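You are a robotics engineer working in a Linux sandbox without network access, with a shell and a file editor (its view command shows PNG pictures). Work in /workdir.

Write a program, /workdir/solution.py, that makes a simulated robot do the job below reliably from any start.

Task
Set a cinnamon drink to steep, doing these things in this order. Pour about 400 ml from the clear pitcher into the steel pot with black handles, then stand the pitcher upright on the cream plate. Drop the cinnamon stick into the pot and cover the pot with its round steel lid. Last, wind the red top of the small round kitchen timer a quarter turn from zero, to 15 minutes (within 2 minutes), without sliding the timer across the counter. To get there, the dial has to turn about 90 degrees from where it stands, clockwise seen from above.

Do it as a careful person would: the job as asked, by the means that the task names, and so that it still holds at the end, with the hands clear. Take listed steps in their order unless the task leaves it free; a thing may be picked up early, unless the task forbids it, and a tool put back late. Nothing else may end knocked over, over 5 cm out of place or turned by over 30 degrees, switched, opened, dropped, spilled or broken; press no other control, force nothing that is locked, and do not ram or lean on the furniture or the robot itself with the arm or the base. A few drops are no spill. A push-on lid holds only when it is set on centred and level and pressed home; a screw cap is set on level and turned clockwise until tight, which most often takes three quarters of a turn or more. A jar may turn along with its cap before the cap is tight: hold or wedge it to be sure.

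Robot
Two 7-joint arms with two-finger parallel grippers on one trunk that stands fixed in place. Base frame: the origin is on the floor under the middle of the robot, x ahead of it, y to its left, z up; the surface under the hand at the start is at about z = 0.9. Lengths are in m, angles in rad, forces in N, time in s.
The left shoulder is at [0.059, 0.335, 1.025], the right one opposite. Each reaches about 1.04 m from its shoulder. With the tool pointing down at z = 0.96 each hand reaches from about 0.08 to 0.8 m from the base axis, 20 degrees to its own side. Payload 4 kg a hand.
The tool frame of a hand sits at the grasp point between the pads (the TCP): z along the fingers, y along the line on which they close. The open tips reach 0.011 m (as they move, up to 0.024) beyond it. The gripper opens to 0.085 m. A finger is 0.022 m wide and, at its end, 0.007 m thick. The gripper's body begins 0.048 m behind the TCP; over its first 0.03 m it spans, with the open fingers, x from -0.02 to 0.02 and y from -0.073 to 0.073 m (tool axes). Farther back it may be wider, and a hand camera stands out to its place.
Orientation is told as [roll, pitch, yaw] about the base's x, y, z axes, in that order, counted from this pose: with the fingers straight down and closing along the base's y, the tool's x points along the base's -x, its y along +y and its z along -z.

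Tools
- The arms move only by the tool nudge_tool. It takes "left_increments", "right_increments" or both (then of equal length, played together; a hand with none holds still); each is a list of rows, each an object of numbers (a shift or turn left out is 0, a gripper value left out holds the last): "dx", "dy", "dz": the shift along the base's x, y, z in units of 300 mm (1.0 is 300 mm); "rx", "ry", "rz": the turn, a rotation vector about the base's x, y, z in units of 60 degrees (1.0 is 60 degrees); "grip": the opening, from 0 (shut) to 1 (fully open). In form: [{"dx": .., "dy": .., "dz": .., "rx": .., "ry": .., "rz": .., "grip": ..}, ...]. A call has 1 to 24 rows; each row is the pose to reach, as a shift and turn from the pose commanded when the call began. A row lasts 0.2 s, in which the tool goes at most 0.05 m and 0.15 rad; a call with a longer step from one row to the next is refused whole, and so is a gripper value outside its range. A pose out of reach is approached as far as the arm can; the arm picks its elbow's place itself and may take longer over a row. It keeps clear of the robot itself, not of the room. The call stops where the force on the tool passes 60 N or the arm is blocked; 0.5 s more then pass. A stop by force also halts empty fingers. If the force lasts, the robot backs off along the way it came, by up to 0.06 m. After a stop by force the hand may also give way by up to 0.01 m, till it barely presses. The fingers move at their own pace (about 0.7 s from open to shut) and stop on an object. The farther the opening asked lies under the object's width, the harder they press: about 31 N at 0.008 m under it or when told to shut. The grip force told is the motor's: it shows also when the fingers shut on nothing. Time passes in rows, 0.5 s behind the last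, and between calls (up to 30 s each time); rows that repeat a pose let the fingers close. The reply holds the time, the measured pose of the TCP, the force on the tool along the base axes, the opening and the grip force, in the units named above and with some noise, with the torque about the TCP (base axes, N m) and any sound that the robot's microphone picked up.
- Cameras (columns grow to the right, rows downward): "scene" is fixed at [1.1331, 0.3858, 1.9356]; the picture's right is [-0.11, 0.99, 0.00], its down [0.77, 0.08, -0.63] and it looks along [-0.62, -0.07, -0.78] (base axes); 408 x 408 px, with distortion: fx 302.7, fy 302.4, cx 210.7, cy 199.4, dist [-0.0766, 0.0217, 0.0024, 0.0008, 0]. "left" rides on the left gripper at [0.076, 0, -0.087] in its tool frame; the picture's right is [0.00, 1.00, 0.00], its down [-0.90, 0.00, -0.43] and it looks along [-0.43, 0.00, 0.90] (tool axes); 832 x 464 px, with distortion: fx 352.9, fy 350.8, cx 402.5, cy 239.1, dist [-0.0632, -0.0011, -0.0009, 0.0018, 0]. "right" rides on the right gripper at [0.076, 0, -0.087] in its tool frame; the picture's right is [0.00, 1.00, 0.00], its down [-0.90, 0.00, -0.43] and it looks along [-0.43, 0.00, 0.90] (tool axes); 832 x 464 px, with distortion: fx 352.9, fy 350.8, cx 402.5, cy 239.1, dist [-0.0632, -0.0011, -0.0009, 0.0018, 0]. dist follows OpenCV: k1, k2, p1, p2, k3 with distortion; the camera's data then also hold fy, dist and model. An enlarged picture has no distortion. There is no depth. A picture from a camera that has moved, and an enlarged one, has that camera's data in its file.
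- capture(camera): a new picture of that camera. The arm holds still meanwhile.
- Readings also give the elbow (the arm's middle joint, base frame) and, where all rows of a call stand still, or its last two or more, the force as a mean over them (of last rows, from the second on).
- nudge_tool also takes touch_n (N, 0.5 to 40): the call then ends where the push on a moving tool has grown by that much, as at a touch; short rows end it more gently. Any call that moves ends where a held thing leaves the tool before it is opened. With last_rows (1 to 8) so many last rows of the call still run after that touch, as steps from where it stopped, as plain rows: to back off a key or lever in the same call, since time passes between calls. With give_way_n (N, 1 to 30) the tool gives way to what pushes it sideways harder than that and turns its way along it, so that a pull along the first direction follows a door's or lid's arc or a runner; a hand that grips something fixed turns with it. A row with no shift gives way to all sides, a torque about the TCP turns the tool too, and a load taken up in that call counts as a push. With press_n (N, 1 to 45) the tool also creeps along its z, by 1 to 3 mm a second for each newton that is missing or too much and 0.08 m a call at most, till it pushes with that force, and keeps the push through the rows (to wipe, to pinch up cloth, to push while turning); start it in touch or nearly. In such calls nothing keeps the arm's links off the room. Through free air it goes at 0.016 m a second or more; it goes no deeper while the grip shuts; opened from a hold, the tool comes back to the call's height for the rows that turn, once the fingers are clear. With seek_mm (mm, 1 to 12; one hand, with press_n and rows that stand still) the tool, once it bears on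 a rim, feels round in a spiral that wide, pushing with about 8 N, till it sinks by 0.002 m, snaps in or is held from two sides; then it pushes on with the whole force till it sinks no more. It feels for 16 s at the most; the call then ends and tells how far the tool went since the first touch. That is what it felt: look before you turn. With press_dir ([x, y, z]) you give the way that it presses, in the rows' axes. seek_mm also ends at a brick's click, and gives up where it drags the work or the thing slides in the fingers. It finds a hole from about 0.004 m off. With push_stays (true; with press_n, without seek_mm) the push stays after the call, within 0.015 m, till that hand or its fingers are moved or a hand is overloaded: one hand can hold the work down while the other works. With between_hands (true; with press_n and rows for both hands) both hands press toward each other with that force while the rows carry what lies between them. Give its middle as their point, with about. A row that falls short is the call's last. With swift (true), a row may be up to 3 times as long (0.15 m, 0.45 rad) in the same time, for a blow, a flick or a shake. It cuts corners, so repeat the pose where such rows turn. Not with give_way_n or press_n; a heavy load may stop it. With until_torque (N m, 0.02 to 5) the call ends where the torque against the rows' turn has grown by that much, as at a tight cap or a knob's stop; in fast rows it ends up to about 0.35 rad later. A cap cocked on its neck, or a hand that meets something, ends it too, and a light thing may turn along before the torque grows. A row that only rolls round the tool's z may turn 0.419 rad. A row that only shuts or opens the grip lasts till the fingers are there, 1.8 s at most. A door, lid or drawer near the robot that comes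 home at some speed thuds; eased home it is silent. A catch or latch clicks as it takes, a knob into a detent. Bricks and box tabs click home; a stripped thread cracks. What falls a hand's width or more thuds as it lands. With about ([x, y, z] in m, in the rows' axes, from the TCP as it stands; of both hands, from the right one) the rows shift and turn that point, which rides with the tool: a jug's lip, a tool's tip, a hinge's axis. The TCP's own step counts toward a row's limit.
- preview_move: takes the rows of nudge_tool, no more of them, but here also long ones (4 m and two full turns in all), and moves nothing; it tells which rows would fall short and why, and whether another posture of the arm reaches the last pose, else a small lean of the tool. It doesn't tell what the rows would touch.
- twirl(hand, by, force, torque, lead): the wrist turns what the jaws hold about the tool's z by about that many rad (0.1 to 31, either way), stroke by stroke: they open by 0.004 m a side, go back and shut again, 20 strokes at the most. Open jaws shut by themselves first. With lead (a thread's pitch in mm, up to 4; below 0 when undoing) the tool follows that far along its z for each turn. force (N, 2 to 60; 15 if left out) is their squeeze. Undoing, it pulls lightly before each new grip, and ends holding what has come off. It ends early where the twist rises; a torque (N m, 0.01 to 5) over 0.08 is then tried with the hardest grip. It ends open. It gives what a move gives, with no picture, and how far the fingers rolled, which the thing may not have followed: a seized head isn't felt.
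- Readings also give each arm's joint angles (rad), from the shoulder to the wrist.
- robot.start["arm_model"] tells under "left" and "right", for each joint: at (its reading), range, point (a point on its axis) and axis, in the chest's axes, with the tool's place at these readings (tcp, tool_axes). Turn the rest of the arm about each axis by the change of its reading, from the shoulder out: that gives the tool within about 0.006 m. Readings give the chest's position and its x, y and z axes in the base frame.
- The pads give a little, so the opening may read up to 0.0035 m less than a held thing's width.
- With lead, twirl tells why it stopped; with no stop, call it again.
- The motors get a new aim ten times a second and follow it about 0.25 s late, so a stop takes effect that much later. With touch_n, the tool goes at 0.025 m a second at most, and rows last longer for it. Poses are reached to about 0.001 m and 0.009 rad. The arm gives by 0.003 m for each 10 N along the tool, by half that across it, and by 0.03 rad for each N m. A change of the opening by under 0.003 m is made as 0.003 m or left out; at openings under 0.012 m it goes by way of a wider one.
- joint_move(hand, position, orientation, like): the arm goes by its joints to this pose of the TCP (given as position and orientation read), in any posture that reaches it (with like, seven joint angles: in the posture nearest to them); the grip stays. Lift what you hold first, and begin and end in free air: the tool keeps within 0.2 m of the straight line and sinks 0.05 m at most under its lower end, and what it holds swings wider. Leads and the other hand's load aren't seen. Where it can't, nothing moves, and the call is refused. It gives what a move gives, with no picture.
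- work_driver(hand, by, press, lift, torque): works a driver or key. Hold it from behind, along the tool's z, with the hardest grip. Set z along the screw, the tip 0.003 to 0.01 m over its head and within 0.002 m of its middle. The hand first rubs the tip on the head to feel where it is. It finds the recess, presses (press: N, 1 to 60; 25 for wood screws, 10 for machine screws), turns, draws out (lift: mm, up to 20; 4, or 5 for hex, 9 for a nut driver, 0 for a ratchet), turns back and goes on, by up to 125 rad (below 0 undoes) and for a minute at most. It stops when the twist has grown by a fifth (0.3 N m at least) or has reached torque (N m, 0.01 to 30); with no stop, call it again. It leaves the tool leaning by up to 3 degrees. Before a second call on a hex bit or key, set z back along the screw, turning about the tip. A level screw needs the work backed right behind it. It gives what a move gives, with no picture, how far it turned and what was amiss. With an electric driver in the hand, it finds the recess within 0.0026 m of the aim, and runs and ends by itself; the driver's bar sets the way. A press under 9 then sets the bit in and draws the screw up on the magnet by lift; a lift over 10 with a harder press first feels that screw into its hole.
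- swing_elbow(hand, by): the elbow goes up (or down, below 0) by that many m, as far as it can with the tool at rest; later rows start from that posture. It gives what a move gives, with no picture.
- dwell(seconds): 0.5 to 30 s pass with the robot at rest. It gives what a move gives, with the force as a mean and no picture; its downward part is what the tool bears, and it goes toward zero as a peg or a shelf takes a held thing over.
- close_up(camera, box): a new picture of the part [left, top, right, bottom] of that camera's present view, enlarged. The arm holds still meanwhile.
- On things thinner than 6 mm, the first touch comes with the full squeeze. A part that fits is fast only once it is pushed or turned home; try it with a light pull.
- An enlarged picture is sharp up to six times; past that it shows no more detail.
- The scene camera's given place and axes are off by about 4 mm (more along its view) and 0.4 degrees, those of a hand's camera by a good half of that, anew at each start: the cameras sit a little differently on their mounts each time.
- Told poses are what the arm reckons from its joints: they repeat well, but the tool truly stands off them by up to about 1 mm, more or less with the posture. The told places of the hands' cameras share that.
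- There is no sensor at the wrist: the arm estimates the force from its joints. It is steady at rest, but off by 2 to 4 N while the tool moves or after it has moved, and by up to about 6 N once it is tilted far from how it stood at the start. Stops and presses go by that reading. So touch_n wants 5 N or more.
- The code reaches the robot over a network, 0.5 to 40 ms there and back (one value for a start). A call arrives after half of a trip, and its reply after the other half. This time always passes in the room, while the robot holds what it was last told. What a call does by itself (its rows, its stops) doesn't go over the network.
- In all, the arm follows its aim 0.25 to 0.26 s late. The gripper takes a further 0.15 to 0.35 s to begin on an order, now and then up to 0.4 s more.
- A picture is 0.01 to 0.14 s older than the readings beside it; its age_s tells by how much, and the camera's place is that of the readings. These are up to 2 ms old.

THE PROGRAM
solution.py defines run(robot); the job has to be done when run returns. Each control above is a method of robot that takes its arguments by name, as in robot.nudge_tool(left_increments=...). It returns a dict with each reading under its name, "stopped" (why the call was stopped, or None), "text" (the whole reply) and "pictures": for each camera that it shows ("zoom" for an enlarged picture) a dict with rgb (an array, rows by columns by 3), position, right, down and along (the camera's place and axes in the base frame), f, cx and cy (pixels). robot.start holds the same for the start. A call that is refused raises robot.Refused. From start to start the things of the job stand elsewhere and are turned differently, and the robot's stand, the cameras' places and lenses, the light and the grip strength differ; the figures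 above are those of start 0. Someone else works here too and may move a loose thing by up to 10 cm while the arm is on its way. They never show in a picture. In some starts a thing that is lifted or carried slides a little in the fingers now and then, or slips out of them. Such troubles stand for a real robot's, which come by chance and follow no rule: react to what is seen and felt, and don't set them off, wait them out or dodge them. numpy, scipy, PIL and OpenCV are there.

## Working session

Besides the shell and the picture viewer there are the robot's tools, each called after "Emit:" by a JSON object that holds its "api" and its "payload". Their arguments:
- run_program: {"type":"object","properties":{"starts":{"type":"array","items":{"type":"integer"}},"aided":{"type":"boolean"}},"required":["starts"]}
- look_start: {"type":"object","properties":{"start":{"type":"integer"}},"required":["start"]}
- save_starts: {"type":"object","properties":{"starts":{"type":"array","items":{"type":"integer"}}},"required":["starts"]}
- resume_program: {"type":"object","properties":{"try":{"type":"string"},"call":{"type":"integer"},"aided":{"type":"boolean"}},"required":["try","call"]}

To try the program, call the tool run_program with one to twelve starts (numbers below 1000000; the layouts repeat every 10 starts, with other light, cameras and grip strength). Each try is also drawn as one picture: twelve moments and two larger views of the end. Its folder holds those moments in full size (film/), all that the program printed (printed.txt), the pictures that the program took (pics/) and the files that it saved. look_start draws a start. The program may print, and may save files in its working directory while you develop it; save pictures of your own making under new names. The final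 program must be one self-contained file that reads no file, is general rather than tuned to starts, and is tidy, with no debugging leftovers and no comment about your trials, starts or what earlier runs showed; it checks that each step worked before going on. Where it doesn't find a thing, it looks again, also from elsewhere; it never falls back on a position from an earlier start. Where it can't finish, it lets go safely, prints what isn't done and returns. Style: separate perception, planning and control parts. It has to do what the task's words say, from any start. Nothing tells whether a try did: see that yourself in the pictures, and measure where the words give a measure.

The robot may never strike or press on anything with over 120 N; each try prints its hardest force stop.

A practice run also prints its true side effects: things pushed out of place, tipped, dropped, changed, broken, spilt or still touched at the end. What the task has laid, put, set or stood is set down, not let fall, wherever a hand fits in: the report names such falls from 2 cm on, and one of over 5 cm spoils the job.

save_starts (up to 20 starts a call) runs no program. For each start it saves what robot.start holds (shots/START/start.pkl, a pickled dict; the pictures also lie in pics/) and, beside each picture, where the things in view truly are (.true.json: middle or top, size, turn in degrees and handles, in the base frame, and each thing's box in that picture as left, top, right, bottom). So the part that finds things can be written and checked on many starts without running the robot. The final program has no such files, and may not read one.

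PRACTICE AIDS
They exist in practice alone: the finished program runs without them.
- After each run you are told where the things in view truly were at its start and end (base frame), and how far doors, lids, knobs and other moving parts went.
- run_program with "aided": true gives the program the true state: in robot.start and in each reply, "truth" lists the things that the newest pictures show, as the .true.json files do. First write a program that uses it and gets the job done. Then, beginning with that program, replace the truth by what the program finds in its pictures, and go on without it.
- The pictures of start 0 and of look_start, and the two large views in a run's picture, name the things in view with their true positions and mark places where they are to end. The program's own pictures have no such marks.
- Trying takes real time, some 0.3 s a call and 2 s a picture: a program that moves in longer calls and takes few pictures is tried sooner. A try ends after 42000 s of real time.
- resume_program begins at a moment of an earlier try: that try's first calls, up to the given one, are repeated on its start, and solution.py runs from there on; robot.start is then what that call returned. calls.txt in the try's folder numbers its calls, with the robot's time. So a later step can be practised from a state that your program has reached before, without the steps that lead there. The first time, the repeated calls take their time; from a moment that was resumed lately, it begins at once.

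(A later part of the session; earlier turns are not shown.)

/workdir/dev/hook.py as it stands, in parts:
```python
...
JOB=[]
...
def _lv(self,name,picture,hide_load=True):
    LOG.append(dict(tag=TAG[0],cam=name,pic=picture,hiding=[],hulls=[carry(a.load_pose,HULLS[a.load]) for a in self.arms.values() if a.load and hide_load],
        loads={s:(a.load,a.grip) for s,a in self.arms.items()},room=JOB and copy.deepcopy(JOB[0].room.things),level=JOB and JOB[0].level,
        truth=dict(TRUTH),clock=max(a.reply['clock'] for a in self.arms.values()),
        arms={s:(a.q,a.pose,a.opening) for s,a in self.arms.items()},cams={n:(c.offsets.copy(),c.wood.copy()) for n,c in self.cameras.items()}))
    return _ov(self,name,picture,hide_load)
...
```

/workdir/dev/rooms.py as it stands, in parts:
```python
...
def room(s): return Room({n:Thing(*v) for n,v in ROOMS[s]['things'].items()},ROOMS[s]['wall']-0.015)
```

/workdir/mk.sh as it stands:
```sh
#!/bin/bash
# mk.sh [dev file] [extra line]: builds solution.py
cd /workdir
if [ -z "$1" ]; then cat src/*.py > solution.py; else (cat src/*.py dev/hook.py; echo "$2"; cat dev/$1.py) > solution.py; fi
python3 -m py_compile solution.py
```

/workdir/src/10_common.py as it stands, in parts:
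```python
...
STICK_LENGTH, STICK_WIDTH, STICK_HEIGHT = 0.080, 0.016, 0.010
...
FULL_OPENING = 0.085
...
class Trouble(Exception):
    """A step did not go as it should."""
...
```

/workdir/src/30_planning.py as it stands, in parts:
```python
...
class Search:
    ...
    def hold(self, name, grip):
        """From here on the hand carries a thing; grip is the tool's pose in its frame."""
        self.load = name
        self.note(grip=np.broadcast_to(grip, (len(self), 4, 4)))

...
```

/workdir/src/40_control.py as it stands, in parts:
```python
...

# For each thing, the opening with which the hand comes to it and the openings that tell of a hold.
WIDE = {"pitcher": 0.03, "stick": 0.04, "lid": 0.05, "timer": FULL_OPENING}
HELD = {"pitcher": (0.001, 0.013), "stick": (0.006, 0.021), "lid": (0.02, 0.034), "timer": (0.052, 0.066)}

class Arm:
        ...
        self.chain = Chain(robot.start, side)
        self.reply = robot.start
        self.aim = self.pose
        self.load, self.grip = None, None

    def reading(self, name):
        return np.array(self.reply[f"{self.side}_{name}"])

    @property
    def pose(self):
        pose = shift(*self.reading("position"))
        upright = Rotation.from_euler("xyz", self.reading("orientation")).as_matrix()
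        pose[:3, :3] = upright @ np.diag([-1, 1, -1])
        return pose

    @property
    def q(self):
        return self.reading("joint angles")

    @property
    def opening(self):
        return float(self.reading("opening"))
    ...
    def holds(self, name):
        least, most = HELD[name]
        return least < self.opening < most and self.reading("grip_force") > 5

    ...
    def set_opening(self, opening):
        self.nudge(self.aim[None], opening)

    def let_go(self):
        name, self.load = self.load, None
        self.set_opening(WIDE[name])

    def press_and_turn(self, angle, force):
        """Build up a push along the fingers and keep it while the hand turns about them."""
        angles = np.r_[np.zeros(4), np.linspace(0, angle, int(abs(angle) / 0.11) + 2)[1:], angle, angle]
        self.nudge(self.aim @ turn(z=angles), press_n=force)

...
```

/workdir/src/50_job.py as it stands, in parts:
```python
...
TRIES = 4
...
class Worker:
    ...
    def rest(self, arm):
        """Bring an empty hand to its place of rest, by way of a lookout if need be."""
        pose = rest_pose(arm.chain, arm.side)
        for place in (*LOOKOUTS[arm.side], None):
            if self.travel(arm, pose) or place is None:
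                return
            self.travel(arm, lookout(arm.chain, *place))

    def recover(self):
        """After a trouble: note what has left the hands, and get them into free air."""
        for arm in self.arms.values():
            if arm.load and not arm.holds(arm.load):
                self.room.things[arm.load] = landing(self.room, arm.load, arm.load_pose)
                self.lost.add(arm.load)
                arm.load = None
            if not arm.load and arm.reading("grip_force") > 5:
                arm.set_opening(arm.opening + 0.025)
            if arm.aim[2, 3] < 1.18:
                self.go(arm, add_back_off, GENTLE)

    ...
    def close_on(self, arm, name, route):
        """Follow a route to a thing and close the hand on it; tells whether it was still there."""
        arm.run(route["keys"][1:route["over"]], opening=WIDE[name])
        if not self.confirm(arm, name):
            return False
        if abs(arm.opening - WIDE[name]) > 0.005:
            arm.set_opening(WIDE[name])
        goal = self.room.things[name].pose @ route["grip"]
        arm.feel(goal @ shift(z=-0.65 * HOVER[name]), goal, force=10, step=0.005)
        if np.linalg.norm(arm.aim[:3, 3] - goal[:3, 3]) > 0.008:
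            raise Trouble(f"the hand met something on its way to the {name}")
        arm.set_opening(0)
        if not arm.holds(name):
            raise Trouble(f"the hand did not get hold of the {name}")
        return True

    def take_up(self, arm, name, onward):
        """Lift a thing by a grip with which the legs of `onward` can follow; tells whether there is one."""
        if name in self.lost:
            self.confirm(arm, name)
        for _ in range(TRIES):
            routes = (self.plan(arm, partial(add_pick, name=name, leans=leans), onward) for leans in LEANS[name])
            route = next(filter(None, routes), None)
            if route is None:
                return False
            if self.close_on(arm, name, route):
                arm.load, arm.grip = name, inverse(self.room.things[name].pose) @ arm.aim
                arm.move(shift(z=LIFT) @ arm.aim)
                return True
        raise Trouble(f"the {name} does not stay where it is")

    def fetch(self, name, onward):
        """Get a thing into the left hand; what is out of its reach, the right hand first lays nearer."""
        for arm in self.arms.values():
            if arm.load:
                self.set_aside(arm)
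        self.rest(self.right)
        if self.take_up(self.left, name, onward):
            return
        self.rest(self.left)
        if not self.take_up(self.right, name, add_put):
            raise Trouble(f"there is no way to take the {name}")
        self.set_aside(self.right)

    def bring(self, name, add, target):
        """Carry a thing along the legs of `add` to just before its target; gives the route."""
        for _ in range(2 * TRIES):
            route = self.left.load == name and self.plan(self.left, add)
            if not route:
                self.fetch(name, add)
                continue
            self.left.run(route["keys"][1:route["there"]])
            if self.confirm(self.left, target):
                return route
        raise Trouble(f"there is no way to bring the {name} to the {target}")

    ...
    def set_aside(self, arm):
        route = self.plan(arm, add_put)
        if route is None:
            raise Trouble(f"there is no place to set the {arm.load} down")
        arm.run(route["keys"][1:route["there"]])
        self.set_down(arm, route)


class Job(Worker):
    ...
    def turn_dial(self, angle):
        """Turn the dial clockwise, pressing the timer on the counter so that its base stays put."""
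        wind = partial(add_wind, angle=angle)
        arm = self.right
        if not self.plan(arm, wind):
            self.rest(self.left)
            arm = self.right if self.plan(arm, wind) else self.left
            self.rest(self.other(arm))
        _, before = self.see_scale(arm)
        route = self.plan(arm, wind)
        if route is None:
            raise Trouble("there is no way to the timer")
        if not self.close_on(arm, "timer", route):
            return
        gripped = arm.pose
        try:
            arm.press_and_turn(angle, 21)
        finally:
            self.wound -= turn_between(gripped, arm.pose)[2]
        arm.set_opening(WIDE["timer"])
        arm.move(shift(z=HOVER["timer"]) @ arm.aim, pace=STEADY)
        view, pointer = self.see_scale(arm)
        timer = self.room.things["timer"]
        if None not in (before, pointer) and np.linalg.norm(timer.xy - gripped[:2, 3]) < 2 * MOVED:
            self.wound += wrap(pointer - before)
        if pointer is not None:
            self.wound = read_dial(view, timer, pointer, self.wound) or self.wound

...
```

Emit:
{"api": "run_program", "payload": {"starts": [0,10,1,2,4,5,6,8], "aided": true}}

```text
start 0: the program crashed; ended at 93 s after 48 calls; force stops 0; side effects: none; picture: runs/018_start0/film.png
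truly, at the start (base frame, m): plastic pitcher middle [0.318, 0.234, 1.0], turned 180.0 degrees; steel pot middle [0.565, 0.729, 0.954], turned 164.0 degrees; plastic plate middle [0.603, 0.283, 0.909], turned -4.0 degrees; cinnamon stick middle [0.541, 0.087, 0.905], turned -7.0 degrees; steel pot lid middle [0.551, -0.123, 0.919], turned -175.0 degrees; dial middle [0.28, -0.058, 0.948], turned to 0.0 degrees (shut 0.0, open 355.0); kitchen timer middle [0.28, -0.058, 0.917], turned 164.0 degrees
truly, at the end (base frame, m): plastic pitcher middle [0.318, 0.234, 1.0], turned 180.0 degrees; steel pot middle [0.565, 0.729, 0.954], turned 164.0 degrees; plastic plate middle [0.603, 0.283, 0.909], turned -4.0 degrees; cinnamon stick middle [0.541, 0.087, 0.905], turned -7.0 degrees; steel pot lid middle [0.551, -0.123, 0.919], turned -175.0 degrees; dial middle [0.28, -0.058, 0.948], turned to 0.0 degrees (shut 0.0, open 355.0); kitchen timer middle [0.28, -0.058, 0.917], turned 164.0 degrees
truly, parts that move: dial turns from 0 (shut) to 355 (open) degrees: 0 at the start, 0 to 0 on the way, 0 at the end
Traceback (most recent call last):
  File "solution.py", line 1935, in run
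    def run(robot): devrun(robot,body)
                    ~~~~~~^^^^^^^^^^^^
  File "solution.py", line 1883, in devrun
    for e in {id(x):x for x in LOG}.values(): e["room"]={n:(t.x,t.y,t.z,t.yaw) for n,t in (e['room'] or {}).items()}
                                                                                          ^^^^^^^^^^^^^^^^^^^^^^^
AttributeError: 'list' object has no attribute 'items'

start 10: the program crashed; ended at 101 s after 53 calls; force stops 0; side effects: cinnamon broken; picture: runs/018_start10/film.png
truly, at the start (base frame, m): plastic pitcher middle [0.318, 0.234, 1.0], turned 180.0 degrees; steel pot middle [0.565, 0.729, 0.954], turned 164.0 degrees; plastic plate middle [0.603, 0.283, 0.909], turned -4.0 degrees; cinnamon stick middle [0.541, 0.087, 0.905], turned -7.0 degrees; steel pot lid middle [0.551, -0.123, 0.919], turned -175.0 degrees; dial middle [0.28, -0.058, 0.948], turned to 0.0 degrees (shut 0.0, open 355.0); kitchen timer middle [0.28, -0.058, 0.917], turned 164.0 degrees
truly, at the end (base frame, m): plastic pitcher middle [0.318, 0.234, 1.0], turned 180.0 degrees; steel pot middle [0.565, 0.729, 0.954], turned 164.0 degrees; plastic plate middle [0.603, 0.283, 0.909], turned -4.0 degrees; cinnamon stick middle [0.541, 0.087, 0.905], turned -7.0 degrees; steel pot lid middle [0.551, -0.123, 0.919], turned -175.0 degrees; dial middle [0.28, -0.058, 0.948], turned to 0.0 degrees (shut 0.0, open 355.0); kitchen timer middle [0.28, -0.058, 0.917], turned 164.0 degrees
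truly, parts that move: dial turns from 0 (shut) to 355 (open) degrees: 0 at the start, 0 to 0 on the way, 0 at the end
Traceback (most recent call last):
  File "solution.py", line 1935, in run
    def run(robot): devrun(robot,body)
                    ~~~~~~^^^^^^^^^^^^
  File "solution.py", line 1883, in devrun
    for e in {id(x):x for x in LOG}.values(): e["room"]={n:(t.x,t.y,t.z,t.yaw) for n,t in (e['room'] or {}).items()}
                                                                                          ^^^^^^^^^^^^^^^^^^^^^^^
AttributeError: 'list' object has no attribute 'items'

start 1: the program crashed; ended at 96 s after 48 calls; force stops 0; side effects: none; picture: runs/018_start1/film.png
truly, at the start (base frame, m): plastic pitcher middle [0.252, 0.313, 1.0], turned 75.0 degrees; steel pot middle [0.34, 0.665, 0.954], turned -117.0 degrees; plastic plate middle [0.588, 0.112, 0.909], turned -161.0 degrees; cinnamon stick middle [0.279, 0.061, 0.905], turned 119.0 degrees; steel pot lid middle [0.49, -0.209, 0.919], turned 163.0 degrees; dial middle [0.4, -0.011, 0.948], turned to 0.0 degrees (shut 0.0, open 355.0); kitchen timer middle [0.4, -0.011, 0.917], turned -137.0 degrees
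truly, at the end (base frame, m): plastic pitcher middle [0.252, 0.313, 1.0], turned 75.0 degrees; steel pot middle [0.34, 0.665, 0.954], turned -117.0 degrees; plastic plate middle [0.588, 0.112, 0.909], turned -161.0 degrees; cinnamon stick middle [0.277, 0.06, 0.905], turned 119.0 degrees; steel pot lid middle [0.49, -0.209, 0.919], turned 163.0 degrees; dial middle [0.4, -0.011, 0.948], turned to 0.0 degrees (shut 0.0, open 355.0); kitchen timer middle [0.4, -0.011, 0.917], turned -137.0 degrees
truly, parts that move: dial turns from 0 (shut) to 355 (open) degrees: 0 at the start, 0 to 0 on the way, 0 at the end
Traceback (most recent call last):
  File "solution.py", line 1935, in run
    def run(robot): devrun(robot,body)
                    ~~~~~~^^^^^^^^^^^^
  File "solution.py", line 1883, in devrun
    for e in {id(x):x for x in LOG}.values(): e["room"]={n:(t.x,t.y,t.z,t.yaw) for n,t in (e['room'] or {}).items()}
                                                                                          ^^^^^^^^^^^^^^^^^^^^^^^
AttributeError: 'list' object has no attribute 'items'

start 2: the program crashed; ended at 87 s after 44 calls; force stops 0; side effects: none; picture: runs/018_start2/film.png
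truly, at the start (base frame, m): plastic pitcher middle [0.403, 0.119, 1.0], turned -119.0 degrees; steel pot middle [0.469, 0.651, 0.954], turned -82.0 degrees; plastic plate middle [0.67, 0.09, 0.909], turned 88.0 degrees; cinnamon stick middle [0.221, 0.221, 0.905], turned 23.0 degrees; steel pot lid middle [0.635, -0.263, 0.919], turned 118.0 degrees; dial middle [0.302, -0.327, 0.948], turned to 0.0 degrees (shut 0.0, open 355.0); kitchen timer middle [0.302, -0.327, 0.917], turned 85.0 degrees
truly, at the end (base frame, m): plastic pitcher middle [0.403, 0.119, 1.0], turned -119.0 degrees; steel pot middle [0.469, 0.651, 0.954], turned -82.0 degrees; plastic plate middle [0.67, 0.09, 0.909], turned 88.0 degrees; cinnamon stick middle [0.221, 0.221, 0.905], turned 24.0 degrees; steel pot lid middle [0.635, -0.263, 0.919], turned 118.0 degrees; dial middle [0.302, -0.327, 0.948], turned to 0.0 degrees (shut 0.0, open 355.0); kitchen timer middle [0.302, -0.327, 0.917], turned 85.0 degrees; front right burner knob middle [-0.005, 0.541, 0.777], turned to -0.0 degrees (shut 0.0, open 160.0)
truly, parts that move: dial turns from 0 (shut) to 355 (open) degrees: 0 at the start, 0 to 0 on the way, 0 at the end; front right burner knob turns from 0 (shut) to 160 (open) degrees: -0 at the start, -0 to -0 on the way, -0 at the end
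Traceback (most recent call last):
  File "solution.py", line 1935, in run
    def run(robot): devrun(robot,body)
                    ~~~~~~^^^^^^^^^^^^
  File "solution.py", line 1883, in devrun
    for e in {id(x):x for x in LOG}.values(): e["room"]={n:(t.x,t.y,t.z,t.yaw) for n,t in (e['room'] or {}).items()}
                                                                                          ^^^^^^^^^^^^^^^^^^^^^^^
AttributeError: 'list' object has no attribute 'items'

start 4: the program crashed; ended at 88 s after 44 calls; force stops 0; side effects: none; picture: runs/018_start4/film.png
truly, at the start (base frame, m): plastic pitcher middle [0.419, 0.339, 1.0], turned -137.0 degrees; steel pot middle [0.546, 0.831, 0.954], turned 90.0 degrees; plastic plate middle [0.653, 0.399, 0.909], turned 5.0 degrees; cinnamon stick middle [0.603, 0.231, 0.905], turned -163.0 degrees; steel pot lid middle [0.52, -0.05, 0.919], turned 107.0 degrees; dial middle [0.368, 0.162, 0.948], turned to 0.0 degrees (shut 0.0, open 355.0); kitchen timer middle [0.368, 0.162, 0.917], turned -83.0 degrees
truly, at the end (base frame, m): plastic pitcher middle [0.419, 0.339, 1.0], turned -137.0 degrees; steel pot middle [0.546, 0.831, 0.954], turned 90.0 degrees; plastic plate middle [0.653, 0.399, 0.909], turned 5.0 degrees; cinnamon stick middle [0.603, 0.231, 0.905], turned -163.0 degrees; steel pot lid middle [0.52, -0.05, 0.919], turned 107.0 degrees; dial middle [0.368, 0.162, 0.948], turned to 0.0 degrees (shut 0.0, open 355.0); kitchen timer middle [0.368, 0.162, 0.917], turned -83.0 degrees; pitcher lid middle [0.87, 0.546, 0.912], turned -90.0 degrees
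truly, parts that move: dial turns from 0 (shut) to 355 (open) degrees: 0 at the start, 0 to 0 on the way, 0 at the end
Traceback (most recent call last):
  File "solution.py", line 1935, in run
    def run(robot): devrun(robot,body)
                    ~~~~~~^^^^^^^^^^^^
  File "solution.py", line 1883, in devrun
    for e in {id(x):x for x in LOG}.values(): e["room"]={n:(t.x,t.y,t.z,t.yaw) for n,t in (e['room'] or {}).items()}
                                                                                          ^^^^^^^^^^^^^^^^^^^^^^^
AttributeError: 'list' object has no attribute 'items'

start 5: the program crashed; ended at 92 s after 47 calls; force stops 0; side effects: none; picture: runs/018_start5/film.png
truly, at the start (base frame, m): plastic pitcher middle [0.485, 0.336, 1.0], turned -91.0 degrees; steel pot middle [0.606, 0.673, 0.954], turned -115.0 degrees; plastic plate middle [0.746, 0.26, 0.909], turned 0.0 degrees; cinnamon stick middle [0.321, 0.125, 0.905], turned -64.0 degrees; steel pot lid middle [0.654, -0.199, 0.919], turned -167.0 degrees; dial middle [0.421, -0.109, 0.948], turned to 0.0 degrees (shut 0.0, open 355.0); kitchen timer middle [0.421, -0.109, 0.917], turned -99.0 degrees
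truly, at the end (base frame, m): plastic pitcher middle [0.485, 0.336, 1.0], turned -91.0 degrees; steel pot middle [0.606, 0.673, 0.954], turned -115.0 degrees; plastic plate middle [0.746, 0.26, 0.909], turned 0.0 degrees; cinnamon stick middle [0.32, 0.124, 0.905], turned -64.0 degrees; steel pot lid middle [0.654, -0.199, 0.919], turned -167.0 degrees; dial middle [0.421, -0.109, 0.948], turned to 0.0 degrees (shut 0.0, open 355.0); kitchen timer middle [0.421, -0.109, 0.917], turned -99.0 degrees
truly, parts that move: dial turns from 0 (shut) to 355 (open) degrees: 0 at the start, 0 to 0 on the way, 0 at the end
Traceback (most recent call last):
  File "solution.py", line 1935, in run
    def run(robot): devrun(robot,body)
                    ~~~~~~^^^^^^^^^^^^
  File "solution.py", line 1883, in devrun
    for e in {id(x):x for x in LOG}.values(): e["room"]={n:(t.x,t.y,t.z,t.yaw) for n,t in (e['room'] or {}).items()}
                                                                                          ^^^^^^^^^^^^^^^^^^^^^^^
AttributeError: 'list' object has no attribute 'items'

start 6: the program crashed; ended at 93 s after 45 calls; force stops 0; side effects: none; picture: runs/018_start6/film.png
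truly, at the start (base frame, m): plastic pitcher middle [0.349, 0.115, 1.0], turned -2.0 degrees; steel pot middle [0.547, 0.451, 0.954], turned 98.0 degrees; plastic plate middle [0.58, 0.152, 0.909], turned 100.0 degrees; cinnamon stick middle [0.29, -0.01, 0.905], turned 156.0 degrees; steel pot lid middle [0.666, -0.17, 0.919], turned 2.0 degrees; dial middle [0.323, -0.162, 0.948], turned to 0.0 degrees (shut 0.0, open 355.0); kitchen timer middle [0.323, -0.162, 0.917], turned -52.0 degrees
truly, at the end (base frame, m): plastic pitcher middle [0.349, 0.115, 1.0], turned -2.0 degrees; steel pot middle [0.547, 0.451, 0.954], turned 98.0 degrees; plastic plate middle [0.58, 0.152, 0.909], turned 100.0 degrees; cinnamon stick middle [0.29, -0.01, 0.905], turned 156.0 degrees; steel pot lid middle [0.666, -0.17, 0.919], turned 2.0 degrees; dial middle [0.323, -0.162, 0.948], turned to 0.0 degrees (shut 0.0, open 355.0); kitchen timer middle [0.323, -0.162, 0.917], turned -52.0 degrees
truly, parts that move: dial turns from 0 (shut) to 355 (open) degrees: 0 at the start, 0 to 0 on the way, 0 at the end
Traceback (most recent call last):
  File "solution.py", line 1935, in run
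    def run(robot): devrun(robot,body)
                    ~~~~~~^^^^^^^^^^^^
  File "solution.py", line 1883, in devrun
    for e in {id(x):x for x in LOG}.values(): e["room"]={n:(t.x,t.y,t.z,t.yaw) for n,t in (e['room'] or {}).items()}
                                                                                          ^^^^^^^^^^^^^^^^^^^^^^^
AttributeError: 'list' object has no attribute 'items'

start 8: the program crashed; ended at 87 s after 44 calls; force stops 0; side effects: none; picture: runs/018_start8/film.png
truly, at the start (base frame, m): plastic pitcher middle [0.319, 0.21, 1.0], turned -81.0 degrees; steel pot middle [0.601, 0.777, 0.954], turned 139.0 degrees; plastic plate middle [0.538, 0.271, 0.909], turned -179.0 degrees; cinnamon stick middle [0.566, 0.053, 0.905], turned -128.0 degrees; steel pot lid middle [0.548, -0.245, 0.919], turned 15.0 degrees; dial middle [0.361, -0.206, 0.948], turned to 0.0 degrees (shut 0.0, open 355.0); kitchen timer middle [0.361, -0.206, 0.917], turned 170.0 degrees
truly, at the end (base frame, m): plastic pitcher middle [0.319, 0.21, 1.0], turned -81.0 degrees; steel pot middle [0.601, 0.777, 0.954], turned 139.0 degrees; plastic plate middle [0.538, 0.271, 0.909], turned -179.0 degrees; cinnamon stick middle [0.566, 0.053, 0.905], turned -128.0 degrees; steel pot lid middle [0.548, -0.245, 0.919], turned 15.0 degrees; dial middle [0.361, -0.206, 0.948], turned to 0.0 degrees (shut 0.0, open 355.0); kitchen timer middle [0.361, -0.206, 0.917], turned 170.0 degrees; pitcher lid middle [0.788, 0.38, 0.912], turned -90.0 degrees
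truly, parts that move: dial turns from 0 (shut) to 355 (open) degrees: 0 at the start, 0 to 0 on the way, 0 at the end
Traceback (most recent call last):
  File "solution.py", line 1935, in run
    def run(robot): devrun(robot,body)
                    ~~~~~~^^^^^^^^^^^^
  File "solution.py", line 1883, in devrun
    for e in {id(x):x for x in LOG}.values(): e["room"]={n:(t.x,t.y,t.z,t.yaw) for n,t in (e['room'] or {}).items()}
                                                                                          ^^^^^^^^^^^^^^^^^^^^^^^
AttributeError: 'list' object has no attribute 'items'
```

```bash
cd /workdir; for d in runs/018_*; do echo $d; grep -E "variant|cmd|^up|Trace|Error|stopped" $d/log.txt | cut -c1-220; done
```

```text
runs/018_start0
variant 1 [0.0185, 0.0155, 0.0125]
cmd 0.0185 (0.0183, array(0.)) 0.0183 0.0 [-1.   1.9  2. ] ["left joints allow a turn about the tool's z of: [4.014, -3.316]"]
cmd 0.0155 (0.016, array(0.9)) 0.016 0.9 [-1.   1.9  2.3] ["left joints allow a turn about the tool's z of: [4.014, -3.316]"]
cmd 0.0125 (0.0152, array(9.)) 0.0152 9.1 [-1.   2.   2.2] ["left joints allow a turn about the tool's z of: [4.014, -3.316]"]
up 0.0152 9.4 ([0.541, 0.087, 0.925], -7.0, 0, [0.92, 0.93])
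runs/018_start1
variant 0 [0.0195, 0.0165, 0.0135]
cmd 0.0195 (0.0196, array(0.)) 0.0196 0.1 [ 0.5  0.4 -0.2] ["left joints allow a turn about the tool's z of: [4.189, -3.316]"]
cmd 0.0165 (0.0168, array(0.)) 0.0168 0.1 [-0.3  0.3  0.3] ["left joints allow a turn about the tool's z of: [4.189, -3.316]"]
cmd 0.0135 (0.0156, array(4.)) 0.0156 3.5 [-0.2  0.2  0.3] ["left joints allow a turn about the tool's z of: [4.189, -3.316]"]
up 0.0156 4.2 ([0.278, 0.061, 0.925], 119.0, 0, [0.92, 0.93])
runs/018_start10
variant 6 [0.0175, 0.0145, 0.0115, 0.0085, 0.0055, 0]
cmd 0.0175 (0.0175, array(0.)) 0.0175 0.1 [ 0.1 -0.3  0. ] ["left joints allow a turn about the tool's z of: [4.014, -3.316]"]
cmd 0.0145 (0.0155, array(2.7)) 0.0155 3.0 [ 0.  -0.3  0.1] ["left joints allow a turn about the tool's z of: [4.014, -3.316]"]
cmd 0.0115 (0.0152, array(14.9)) 0.0152 14.5 [ 0.  -0.3  0.2] ["left joints allow a turn about the tool's z of: [4.014, -3.316]"]
cmd 0.0085 (0.0125, array(15.8)) 0.0125 16.4 [ 0.  -0.4  0.2] ["left joints allow a turn about the tool's z of: [4.014, -3.316]"]
cmd 0.0055 (0.0112, array(23.7)) 0.0112 23.6 [ 0.  -0.3  0.1] ["left joints allow a turn about the tool's z of: [4.014, -3.316]"]
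cmd 0 (0.0107, array(37.9)) 0.0107 37.9 [ 0.2 -0.5  0.1] ["left joints allow a turn about the tool's z of: [4.014, -3.316]"]
up 0.0107 37.5 ([0.541, 0.087, 0.924], -7.0, 0, [0.919, 0.929])
runs/018_start2
variant 4 [0.0135]
cmd 0.0135 (0.0152, array(5.1)) 0.0152 5.9 [ 0.3 -0.3  0.3] ["left joints allow a turn about the tool's z of: [3.665, -2.443]"]
up 0.0152 5.8 ([0.221, 0.221, 0.925], 23.0, 0, [0.92, 0.93])
runs/018_start4
variant 5 [0.012]
cmd 0.012 (0.0152, array(7.7)) 0.0152 7.8 [-0.7 -0.4  1.2] ["left joints allow a turn about the tool's z of: [4.189, -3.142]"]
up 0.0152 7.5 ([0.603, 0.23, 0.925], -163.0, 0, [0.92, 0.93])
runs/018_start5
variant 2 [0.0175, 0.0145]
cmd 0.0175 (0.0173, array(0.)) 0.0173 0.0 [ 0.5  1.1 -0.3] ["left joints allow a turn about the tool's z of: [4.014, -3.665]"]
cmd 0.0145 (0.0157, array(2.5)) 0.0157 2.5 [ 0.5  0.9 -0.3] ["left joints allow a turn about the tool's z of: [4.014, -3.665]"]
up 0.0157 2.6 ([0.32, 0.124, 0.925], -64.0, 0, [0.92, 0.93])
runs/018_start6
variant 3 [0.015]
cmd 0.015 (0.016, array(1.2)) 0.016 1.0 [ 0.9 -1.2 -1.8] ["left joints allow a turn about the tool's z of: [4.887, -3.142]"]
up 0.016 0.5 ([0.291, -0.01, 0.925], 157.0, 0, [0.92, 0.93])
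runs/018_start8
variant 7 [0.0105]
cmd 0.0105 (0.0148, array(18.1)) 0.0148 18.4 [-2.2 -3.1  1.7] ["left joints allow a turn about the tool's z of: [5.061, -2.094]"]
up 0.0148 18.4 ([0.566, 0.053, 0.925], -128.0, 0, [0.92, 0.93])
```

```bash
cd /workdir
python3 - <<'E'
p='dev/hook.py'; s=open(p).read()
s=s.replace("room=JOB and copy.deepcopy(JOB[0].room.things),level=JOB and JOB[0].level","room={n:(t.x,t.y,t.z,t.yaw) for j in JOB for n,t in j.room.things.items()},level=JOB[0].level if JOB else None")
s='\n'.join(l for l in s.split('\n') if 'id(x)' not in l)
open(p,'w').write(s)
p='src/40_control.py'; s=open(p).read()
s=s.replace('''# For each thing, the opening with which the hand comes to it and the openings that tell of a hold.
WIDE = {"pitcher": 0.03, "stick": 0.04, "lid": 0.05, "timer": FULL_OPENING}
''','''# For each thing: the opening with which the hand comes to it, those to which it closes till it
# holds (the stick is brittle and takes only a light squeeze), and the range that tells of a hold.
WIDE = {"pitcher": 0.03, "stick": 0.04, "lid": 0.05, "timer": FULL_OPENING}
SHUT = {"pitcher": (0,), "stick": (STICK_WIDTH - 0.003, STICK_HEIGHT - 0.003), "lid": (0,), "timer": (0,)}
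''')
s=s.replace('''    @property
    def load_pose(self):''','''    @property
    def squeeze(self):
        return float(self.reading("grip_force"))

    @property
    def load_pose(self):''')
s=s.replace('''self.reading("grip_force") > 5''','''self.squeeze > 1.5''')
s=s.replace('''    def let_go(self):''','''    def close(self, name):
        for opening in SHUT[name]:
            self.set_opening(opening)
            if self.holds(name):
                return
        raise Trouble(f"the hand did not get hold of the {name}")

    def let_go(self):''')
open(p,'w').write(s)
p='src/50_job.py'; s=open(p).read()
s=s.replace('''        arm.set_opening(0)
        if not arm.holds(name):
            raise Trouble(f"the hand did not get hold of the {name}")
''','''        arm.close(name)
''')
s=s.replace('arm.reading("grip_force") > 5','arm.squeeze > 1.5')
s=s.replace('''        self.set_aside(self.right)

    def bring''','''        self.set_aside(self.right)
        self.rest(self.right)
        if not self.take_up(self.left, name, onward):
            raise Trouble(f"there is no way to carry the {name} where it belongs")

    def bring''')
s=s.replace('''        for _ in range(2 * TRIES):
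            route = self.left.load''','''        for _ in range(TRIES):
            route = self.left.load''')
s=s.replace("arm.press_and_turn(angle, 21)","arm.press_and_turn(angle, min(0.72 * arm.squeeze, 23))")
open(p,'w').write(s)
E
./mk.sh x_dry
```

```text
(no output)
```

Emit:
{"api": "run_program", "payload": {"starts": [10,1,2,4,5,6,17,8,9], "aided": true}}

```text
start 10: the program ran to its end; ended at 782 s after 429 calls; force stops 0; side effects: none; picture: runs/019_start10/film.png
truly, at the start (base frame, m): plastic pitcher middle [0.318, 0.234, 1.0], turned 180.0 degrees; steel pot middle [0.565, 0.729, 0.954], turned 164.0 degrees; plastic plate middle [0.603, 0.283, 0.909], turned -4.0 degrees; cinnamon stick middle [0.541, 0.087, 0.905], turned -7.0 degrees; steel pot lid middle [0.551, -0.123, 0.919], turned -175.0 degrees; dial middle [0.28, -0.058, 0.948], turned to 0.0 degrees (shut 0.0, open 355.0); kitchen timer middle [0.28, -0.058, 0.917], turned 164.0 degrees
truly, at the end (base frame, m): plastic pitcher middle [0.318, 0.234, 1.0], turned 180.0 degrees; steel pot middle [0.565, 0.729, 0.954], turned 164.0 degrees; plastic plate middle [0.603, 0.283, 0.909], turned -4.0 degrees; cinnamon stick middle [0.541, 0.087, 0.905], turned -7.0 degrees; steel pot lid middle [0.551, -0.123, 0.919], turned -175.0 degrees; dial middle [0.28, -0.058, 0.948], turned to 0.0 degrees (shut 0.0, open 355.0); kitchen timer middle [0.28, -0.058, 0.917], turned 164.0 degrees
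truly, parts that move: dial turns from 0 (shut) to 355 (open) degrees: 0 at the start, 0 to 0 on the way, 0 at the end

start 1: the program ran to its end; ended at 240 s after 141 calls; force stops 0; side effects: none; picture: runs/019_start1/film.png
truly, at the start (base frame, m): plastic pitcher middle [0.252, 0.313, 1.0], turned 75.0 degrees; steel pot middle [0.34, 0.665, 0.954], turned -117.0 degrees; plastic plate middle [0.588, 0.112, 0.909], turned -161.0 degrees; cinnamon stick middle [0.279, 0.061, 0.905], turned 119.0 degrees; steel pot lid middle [0.49, -0.209, 0.919], turned 163.0 degrees; dial middle [0.4, -0.011, 0.948], turned to 0.0 degrees (shut 0.0, open 355.0); kitchen timer middle [0.4, -0.011, 0.917], turned -137.0 degrees
truly, at the end (base frame, m): plastic pitcher middle [0.571, 0.12, 1.005], turned -32.0 degrees; steel pot middle [0.337, 0.663, 0.954], turned -116.0 degrees; plastic plate middle [0.588, 0.112, 0.909], turned -161.0 degrees; steel pot lid middle [0.337, 0.664, 1.023], turned -95.0 degrees; dial middle [0.402, -0.009, 0.948], turned to 85.3 degrees (shut 0.0, open 355.0); kitchen timer middle [0.402, -0.009, 0.917], turned -141.0 degrees
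truly, parts that move: dial turns from 0 (shut) to 355 (open) degrees: 0 at the start, 0 to 87 on the way, 85.3 at the end; front right burner knob turns from 0 (shut) to 160 (open) degrees: -0 at the start, -0 to -0 on the way, -0 at the end

start 2: the program ran to its end; ended at 354 s after 209 calls; force stops 0; side effects: none; picture: runs/019_start2/film.png
truly, at the start (base frame, m): plastic pitcher middle [0.403, 0.119, 1.0], turned -119.0 degrees; steel pot middle [0.469, 0.651, 0.954], turned -82.0 degrees; plastic plate middle [0.67, 0.09, 0.909], turned 88.0 degrees; cinnamon stick middle [0.221, 0.221, 0.905], turned 23.0 degrees; steel pot lid middle [0.635, -0.263, 0.919], turned 118.0 degrees; dial middle [0.302, -0.327, 0.948], turned to 0.0 degrees (shut 0.0, open 355.0); kitchen timer middle [0.302, -0.327, 0.917], turned 85.0 degrees
truly, at the end (base frame, m): plastic pitcher middle [0.674, 0.07, 1.005], turned 110.0 degrees; steel pot middle [0.469, 0.651, 0.954], turned -82.0 degrees; plastic plate middle [0.67, 0.09, 0.909], turned 88.0 degrees; cinnamon stick middle [0.221, 0.221, 0.905], turned 23.0 degrees; steel pot lid middle [0.635, -0.263, 0.919], turned 118.0 degrees; dial middle [0.302, -0.327, 0.948], turned to 0.0 degrees (shut 0.0, open 355.0); kitchen timer middle [0.302, -0.327, 0.917], turned 85.0 degrees
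truly, parts that move: dial turns from 0 (shut) to 355 (open) degrees: 0 at the start, 0 to 0 on the way, 0 at the end

start 4: the program ran to its end; ended at 249 s after 143 calls; force stops 0; side effects: none; picture: runs/019_start4/film.png
truly, at the start (base frame, m): plastic pitcher middle [0.419, 0.339, 1.0], turned -137.0 degrees; steel pot middle [0.546, 0.831, 0.954], turned 90.0 degrees; plastic plate middle [0.653, 0.399, 0.909], turned 5.0 degrees; cinnamon stick middle [0.603, 0.231, 0.905], turned -163.0 degrees; steel pot lid middle [0.52, -0.05, 0.919], turned 107.0 degrees; dial middle [0.368, 0.162, 0.948], turned to 0.0 degrees (shut 0.0, open 355.0); kitchen timer middle [0.368, 0.162, 0.917], turned -83.0 degrees
truly, at the end (base frame, m): plastic pitcher middle [0.671, 0.393, 1.005], turned 166.0 degrees; steel pot middle [0.547, 0.831, 0.954], turned 90.0 degrees; plastic plate middle [0.653, 0.399, 0.909], turned 5.0 degrees; steel pot lid middle [0.548, 0.832, 1.023], turned -174.0 degrees; dial middle [0.367, 0.162, 0.948], turned to 88.7 degrees (shut 0.0, open 355.0); kitchen timer middle [0.367, 0.162, 0.917], turned -84.0 degrees
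truly, parts that move: dial turns from 0 (shut) to 355 (open) degrees: 0 at the start, 0 to 90.5 on the way, 88.7 at the end; front right burner knob turns from 0 (shut) to 160 (open) degrees: -0 at the start, -0 to -0 on the way, -0 at the end

start 5: the program ran to its end; ended at 347 s after 210 calls; force stops 0; side effects: none; picture: runs/019_start5/film.png
truly, at the start (base frame, m): plastic pitcher middle [0.485, 0.336, 1.0], turned -91.0 degrees; steel pot middle [0.606, 0.673, 0.954], turned -115.0 degrees; plastic plate middle [0.746, 0.26, 0.909], turned 0.0 degrees; cinnamon stick middle [0.321, 0.125, 0.905], turned -64.0 degrees; steel pot lid middle [0.654, -0.199, 0.919], turned -167.0 degrees; dial middle [0.421, -0.109, 0.948], turned to 0.0 degrees (shut 0.0, open 355.0); kitchen timer middle [0.421, -0.109, 0.917], turned -99.0 degrees
truly, at the end (base frame, m): plastic pitcher middle [0.749, 0.245, 1.005], turned 110.0 degrees; steel pot middle [0.606, 0.673, 0.954], turned -115.0 degrees; plastic plate middle [0.746, 0.26, 0.909], turned 0.0 degrees; cinnamon stick middle [0.321, 0.125, 0.905], turned -64.0 degrees; steel pot lid middle [0.654, -0.199, 0.919], turned -167.0 degrees; dial middle [0.421, -0.109, 0.948], turned to 0.0 degrees (shut 0.0, open 355.0); kitchen timer middle [0.421, -0.109, 0.917], turned -99.0 degrees
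truly, parts that move: dial turns from 0 (shut) to 355 (open) degrees: 0 at the start, 0 to 0 on the way, 0 at the end

start 6: the program ran to its end; ended at 584 s after 374 calls; force stops 0; side effects: none; picture: runs/019_start6/film.png
truly, at the start (base frame, m): plastic pitcher middle [0.349, 0.115, 1.0], turned -2.0 degrees; steel pot middle [0.547, 0.451, 0.954], turned 98.0 degrees; plastic plate middle [0.58, 0.152, 0.909], turned 100.0 degrees; cinnamon stick middle [0.29, -0.01, 0.905], turned 156.0 degrees; steel pot lid middle [0.666, -0.17, 0.919], turned 2.0 degrees; dial middle [0.323, -0.162, 0.948], turned to 0.0 degrees (shut 0.0, open 355.0); kitchen timer middle [0.323, -0.162, 0.917], turned -52.0 degrees
truly, at the end (base frame, m): plastic pitcher middle [0.567, 0.165, 1.005], turned -51.0 degrees; steel pot middle [0.548, 0.45, 0.954], turned 99.0 degrees; plastic plate middle [0.58, 0.152, 0.909], turned 100.0 degrees; steel pot lid middle [0.549, 0.45, 1.023], turned 62.0 degrees; dial middle [0.329, -0.143, 0.948], turned to 51.4 degrees (shut 0.0, open 355.0); kitchen timer middle [0.329, -0.143, 0.917], turned -12.0 degrees
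truly, parts that move: dial turns from 0 (shut) to 355 (open) degrees: 0 at the start, 0 to 84.9 on the way, 51.4 at the end

start 17: the program ran to its end; ended at 195 s after 112 calls; force stops 0; side effects: none; picture: runs/019_start17/film.png
truly, at the start (base frame, m): plastic pitcher middle [0.329, 0.312, 1.0], turned -166.0 degrees; steel pot middle [0.371, 0.681, 0.954], turned -126.0 degrees; plastic plate middle [0.62, 0.334, 0.909], turned 70.0 degrees; cinnamon stick middle [0.439, 0.178, 0.905], turned 116.0 degrees; steel pot lid middle [0.437, -0.16, 0.919], turned -15.0 degrees; dial middle [0.296, 0.05, 0.948], turned to 0.0 degrees (shut 0.0, open 355.0); kitchen timer middle [0.296, 0.05, 0.917], turned 111.0 degrees
truly, at the end (base frame, m): plastic pitcher middle [0.632, 0.319, 1.005], turned 132.0 degrees; steel pot middle [0.371, 0.681, 0.954], turned -125.0 degrees; plastic plate middle [0.62, 0.334, 0.909], turned 70.0 degrees; steel pot lid middle [0.371, 0.682, 1.023], turned 85.0 degrees; dial middle [0.297, 0.051, 0.948], turned to 87.0 degrees (shut 0.0, open 355.0); kitchen timer middle [0.297, 0.051, 0.917], turned 109.0 degrees
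truly, parts that move: dial turns from 0 (shut) to 355 (open) degrees: 0 at the start, 0 to 88.8 on the way, 87 at the end; front right burner knob turns from 0 (shut) to 160 (open) degrees: -0 at the start, -0 to -0 on the way, -0 at the end; back right burner knob turns from 0 (shut) to 160 (open) degrees: 0 at the start, 0 to 0 on the way, 0 at the end

start 8: the program ran to its end; ended at 204 s after 118 calls; force stops 0; side effects: none; picture: runs/019_start8/film.png
truly, at the start (base frame, m): plastic pitcher middle [0.319, 0.21, 1.0], turned -81.0 degrees; steel pot middle [0.601, 0.777, 0.954], turned 139.0 degrees; plastic plate middle [0.538, 0.271, 0.909], turned -179.0 degrees; cinnamon stick middle [0.566, 0.053, 0.905], turned -128.0 degrees; steel pot lid middle [0.548, -0.245, 0.919], turned 15.0 degrees; dial middle [0.361, -0.206, 0.948], turned to 0.0 degrees (shut 0.0, open 355.0); kitchen timer middle [0.361, -0.206, 0.917], turned 170.0 degrees
truly, at the end (base frame, m): plastic pitcher middle [0.526, 0.281, 1.005], turned -49.0 degrees; steel pot middle [0.603, 0.777, 0.954], turned 140.0 degrees; plastic plate middle [0.538, 0.271, 0.909], turned -179.0 degrees; steel pot lid middle [0.603, 0.778, 1.023], turned 117.0 degrees; dial middle [0.362, -0.205, 0.948], turned to 86.9 degrees (shut 0.0, open 355.0); kitchen timer middle [0.362, -0.205, 0.917], turned 167.0 degrees
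truly, parts that move: dial turns from 0 (shut) to 355 (open) degrees: 0 at the start, 0 to 88.8 on the way, 86.9 at the end

start 9: the program ran to its end; ended at 200 s after 115 calls; force stops 0; side effects: none; picture: runs/019_start9/film.png
truly, at the start (base frame, m): plastic pitcher middle [0.413, 0.39, 1.0], turned -86.0 degrees; steel pot middle [0.525, 0.843, 0.954], turned 11.0 degrees; plastic plate middle [0.607, 0.311, 0.909], turned 94.0 degrees; cinnamon stick middle [0.395, 0.155, 0.905], turned 97.0 degrees; steel pot lid middle [0.672, 0.05, 0.919], turned 65.0 degrees; dial middle [0.35, 0.016, 0.948], turned to 0.0 degrees (shut 0.0, open 355.0); kitchen timer middle [0.35, 0.016, 0.917], turned 27.0 degrees
truly, at the end (base frame, m): plastic pitcher middle [0.617, 0.294, 1.005], turned 130.0 degrees; steel pot middle [0.524, 0.843, 0.954], turned 11.0 degrees; plastic plate middle [0.607, 0.311, 0.909], turned 94.0 degrees; steel pot lid middle [0.525, 0.844, 1.023], turned 144.0 degrees; dial middle [0.351, 0.015, 0.948], turned to 88.7 degrees (shut 0.0, open 355.0); kitchen timer middle [0.351, 0.015, 0.917], turned 27.0 degrees
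truly, parts that move: dial turns from 0 (shut) to 355 (open) degrees: 0 at the start, 0 to 90.5 on the way, 88.7 at the end; front right burner knob turns from 0 (shut) to 160 (open) degrees: -0 at the start, -0 to -0 on the way, -0 at the end
```

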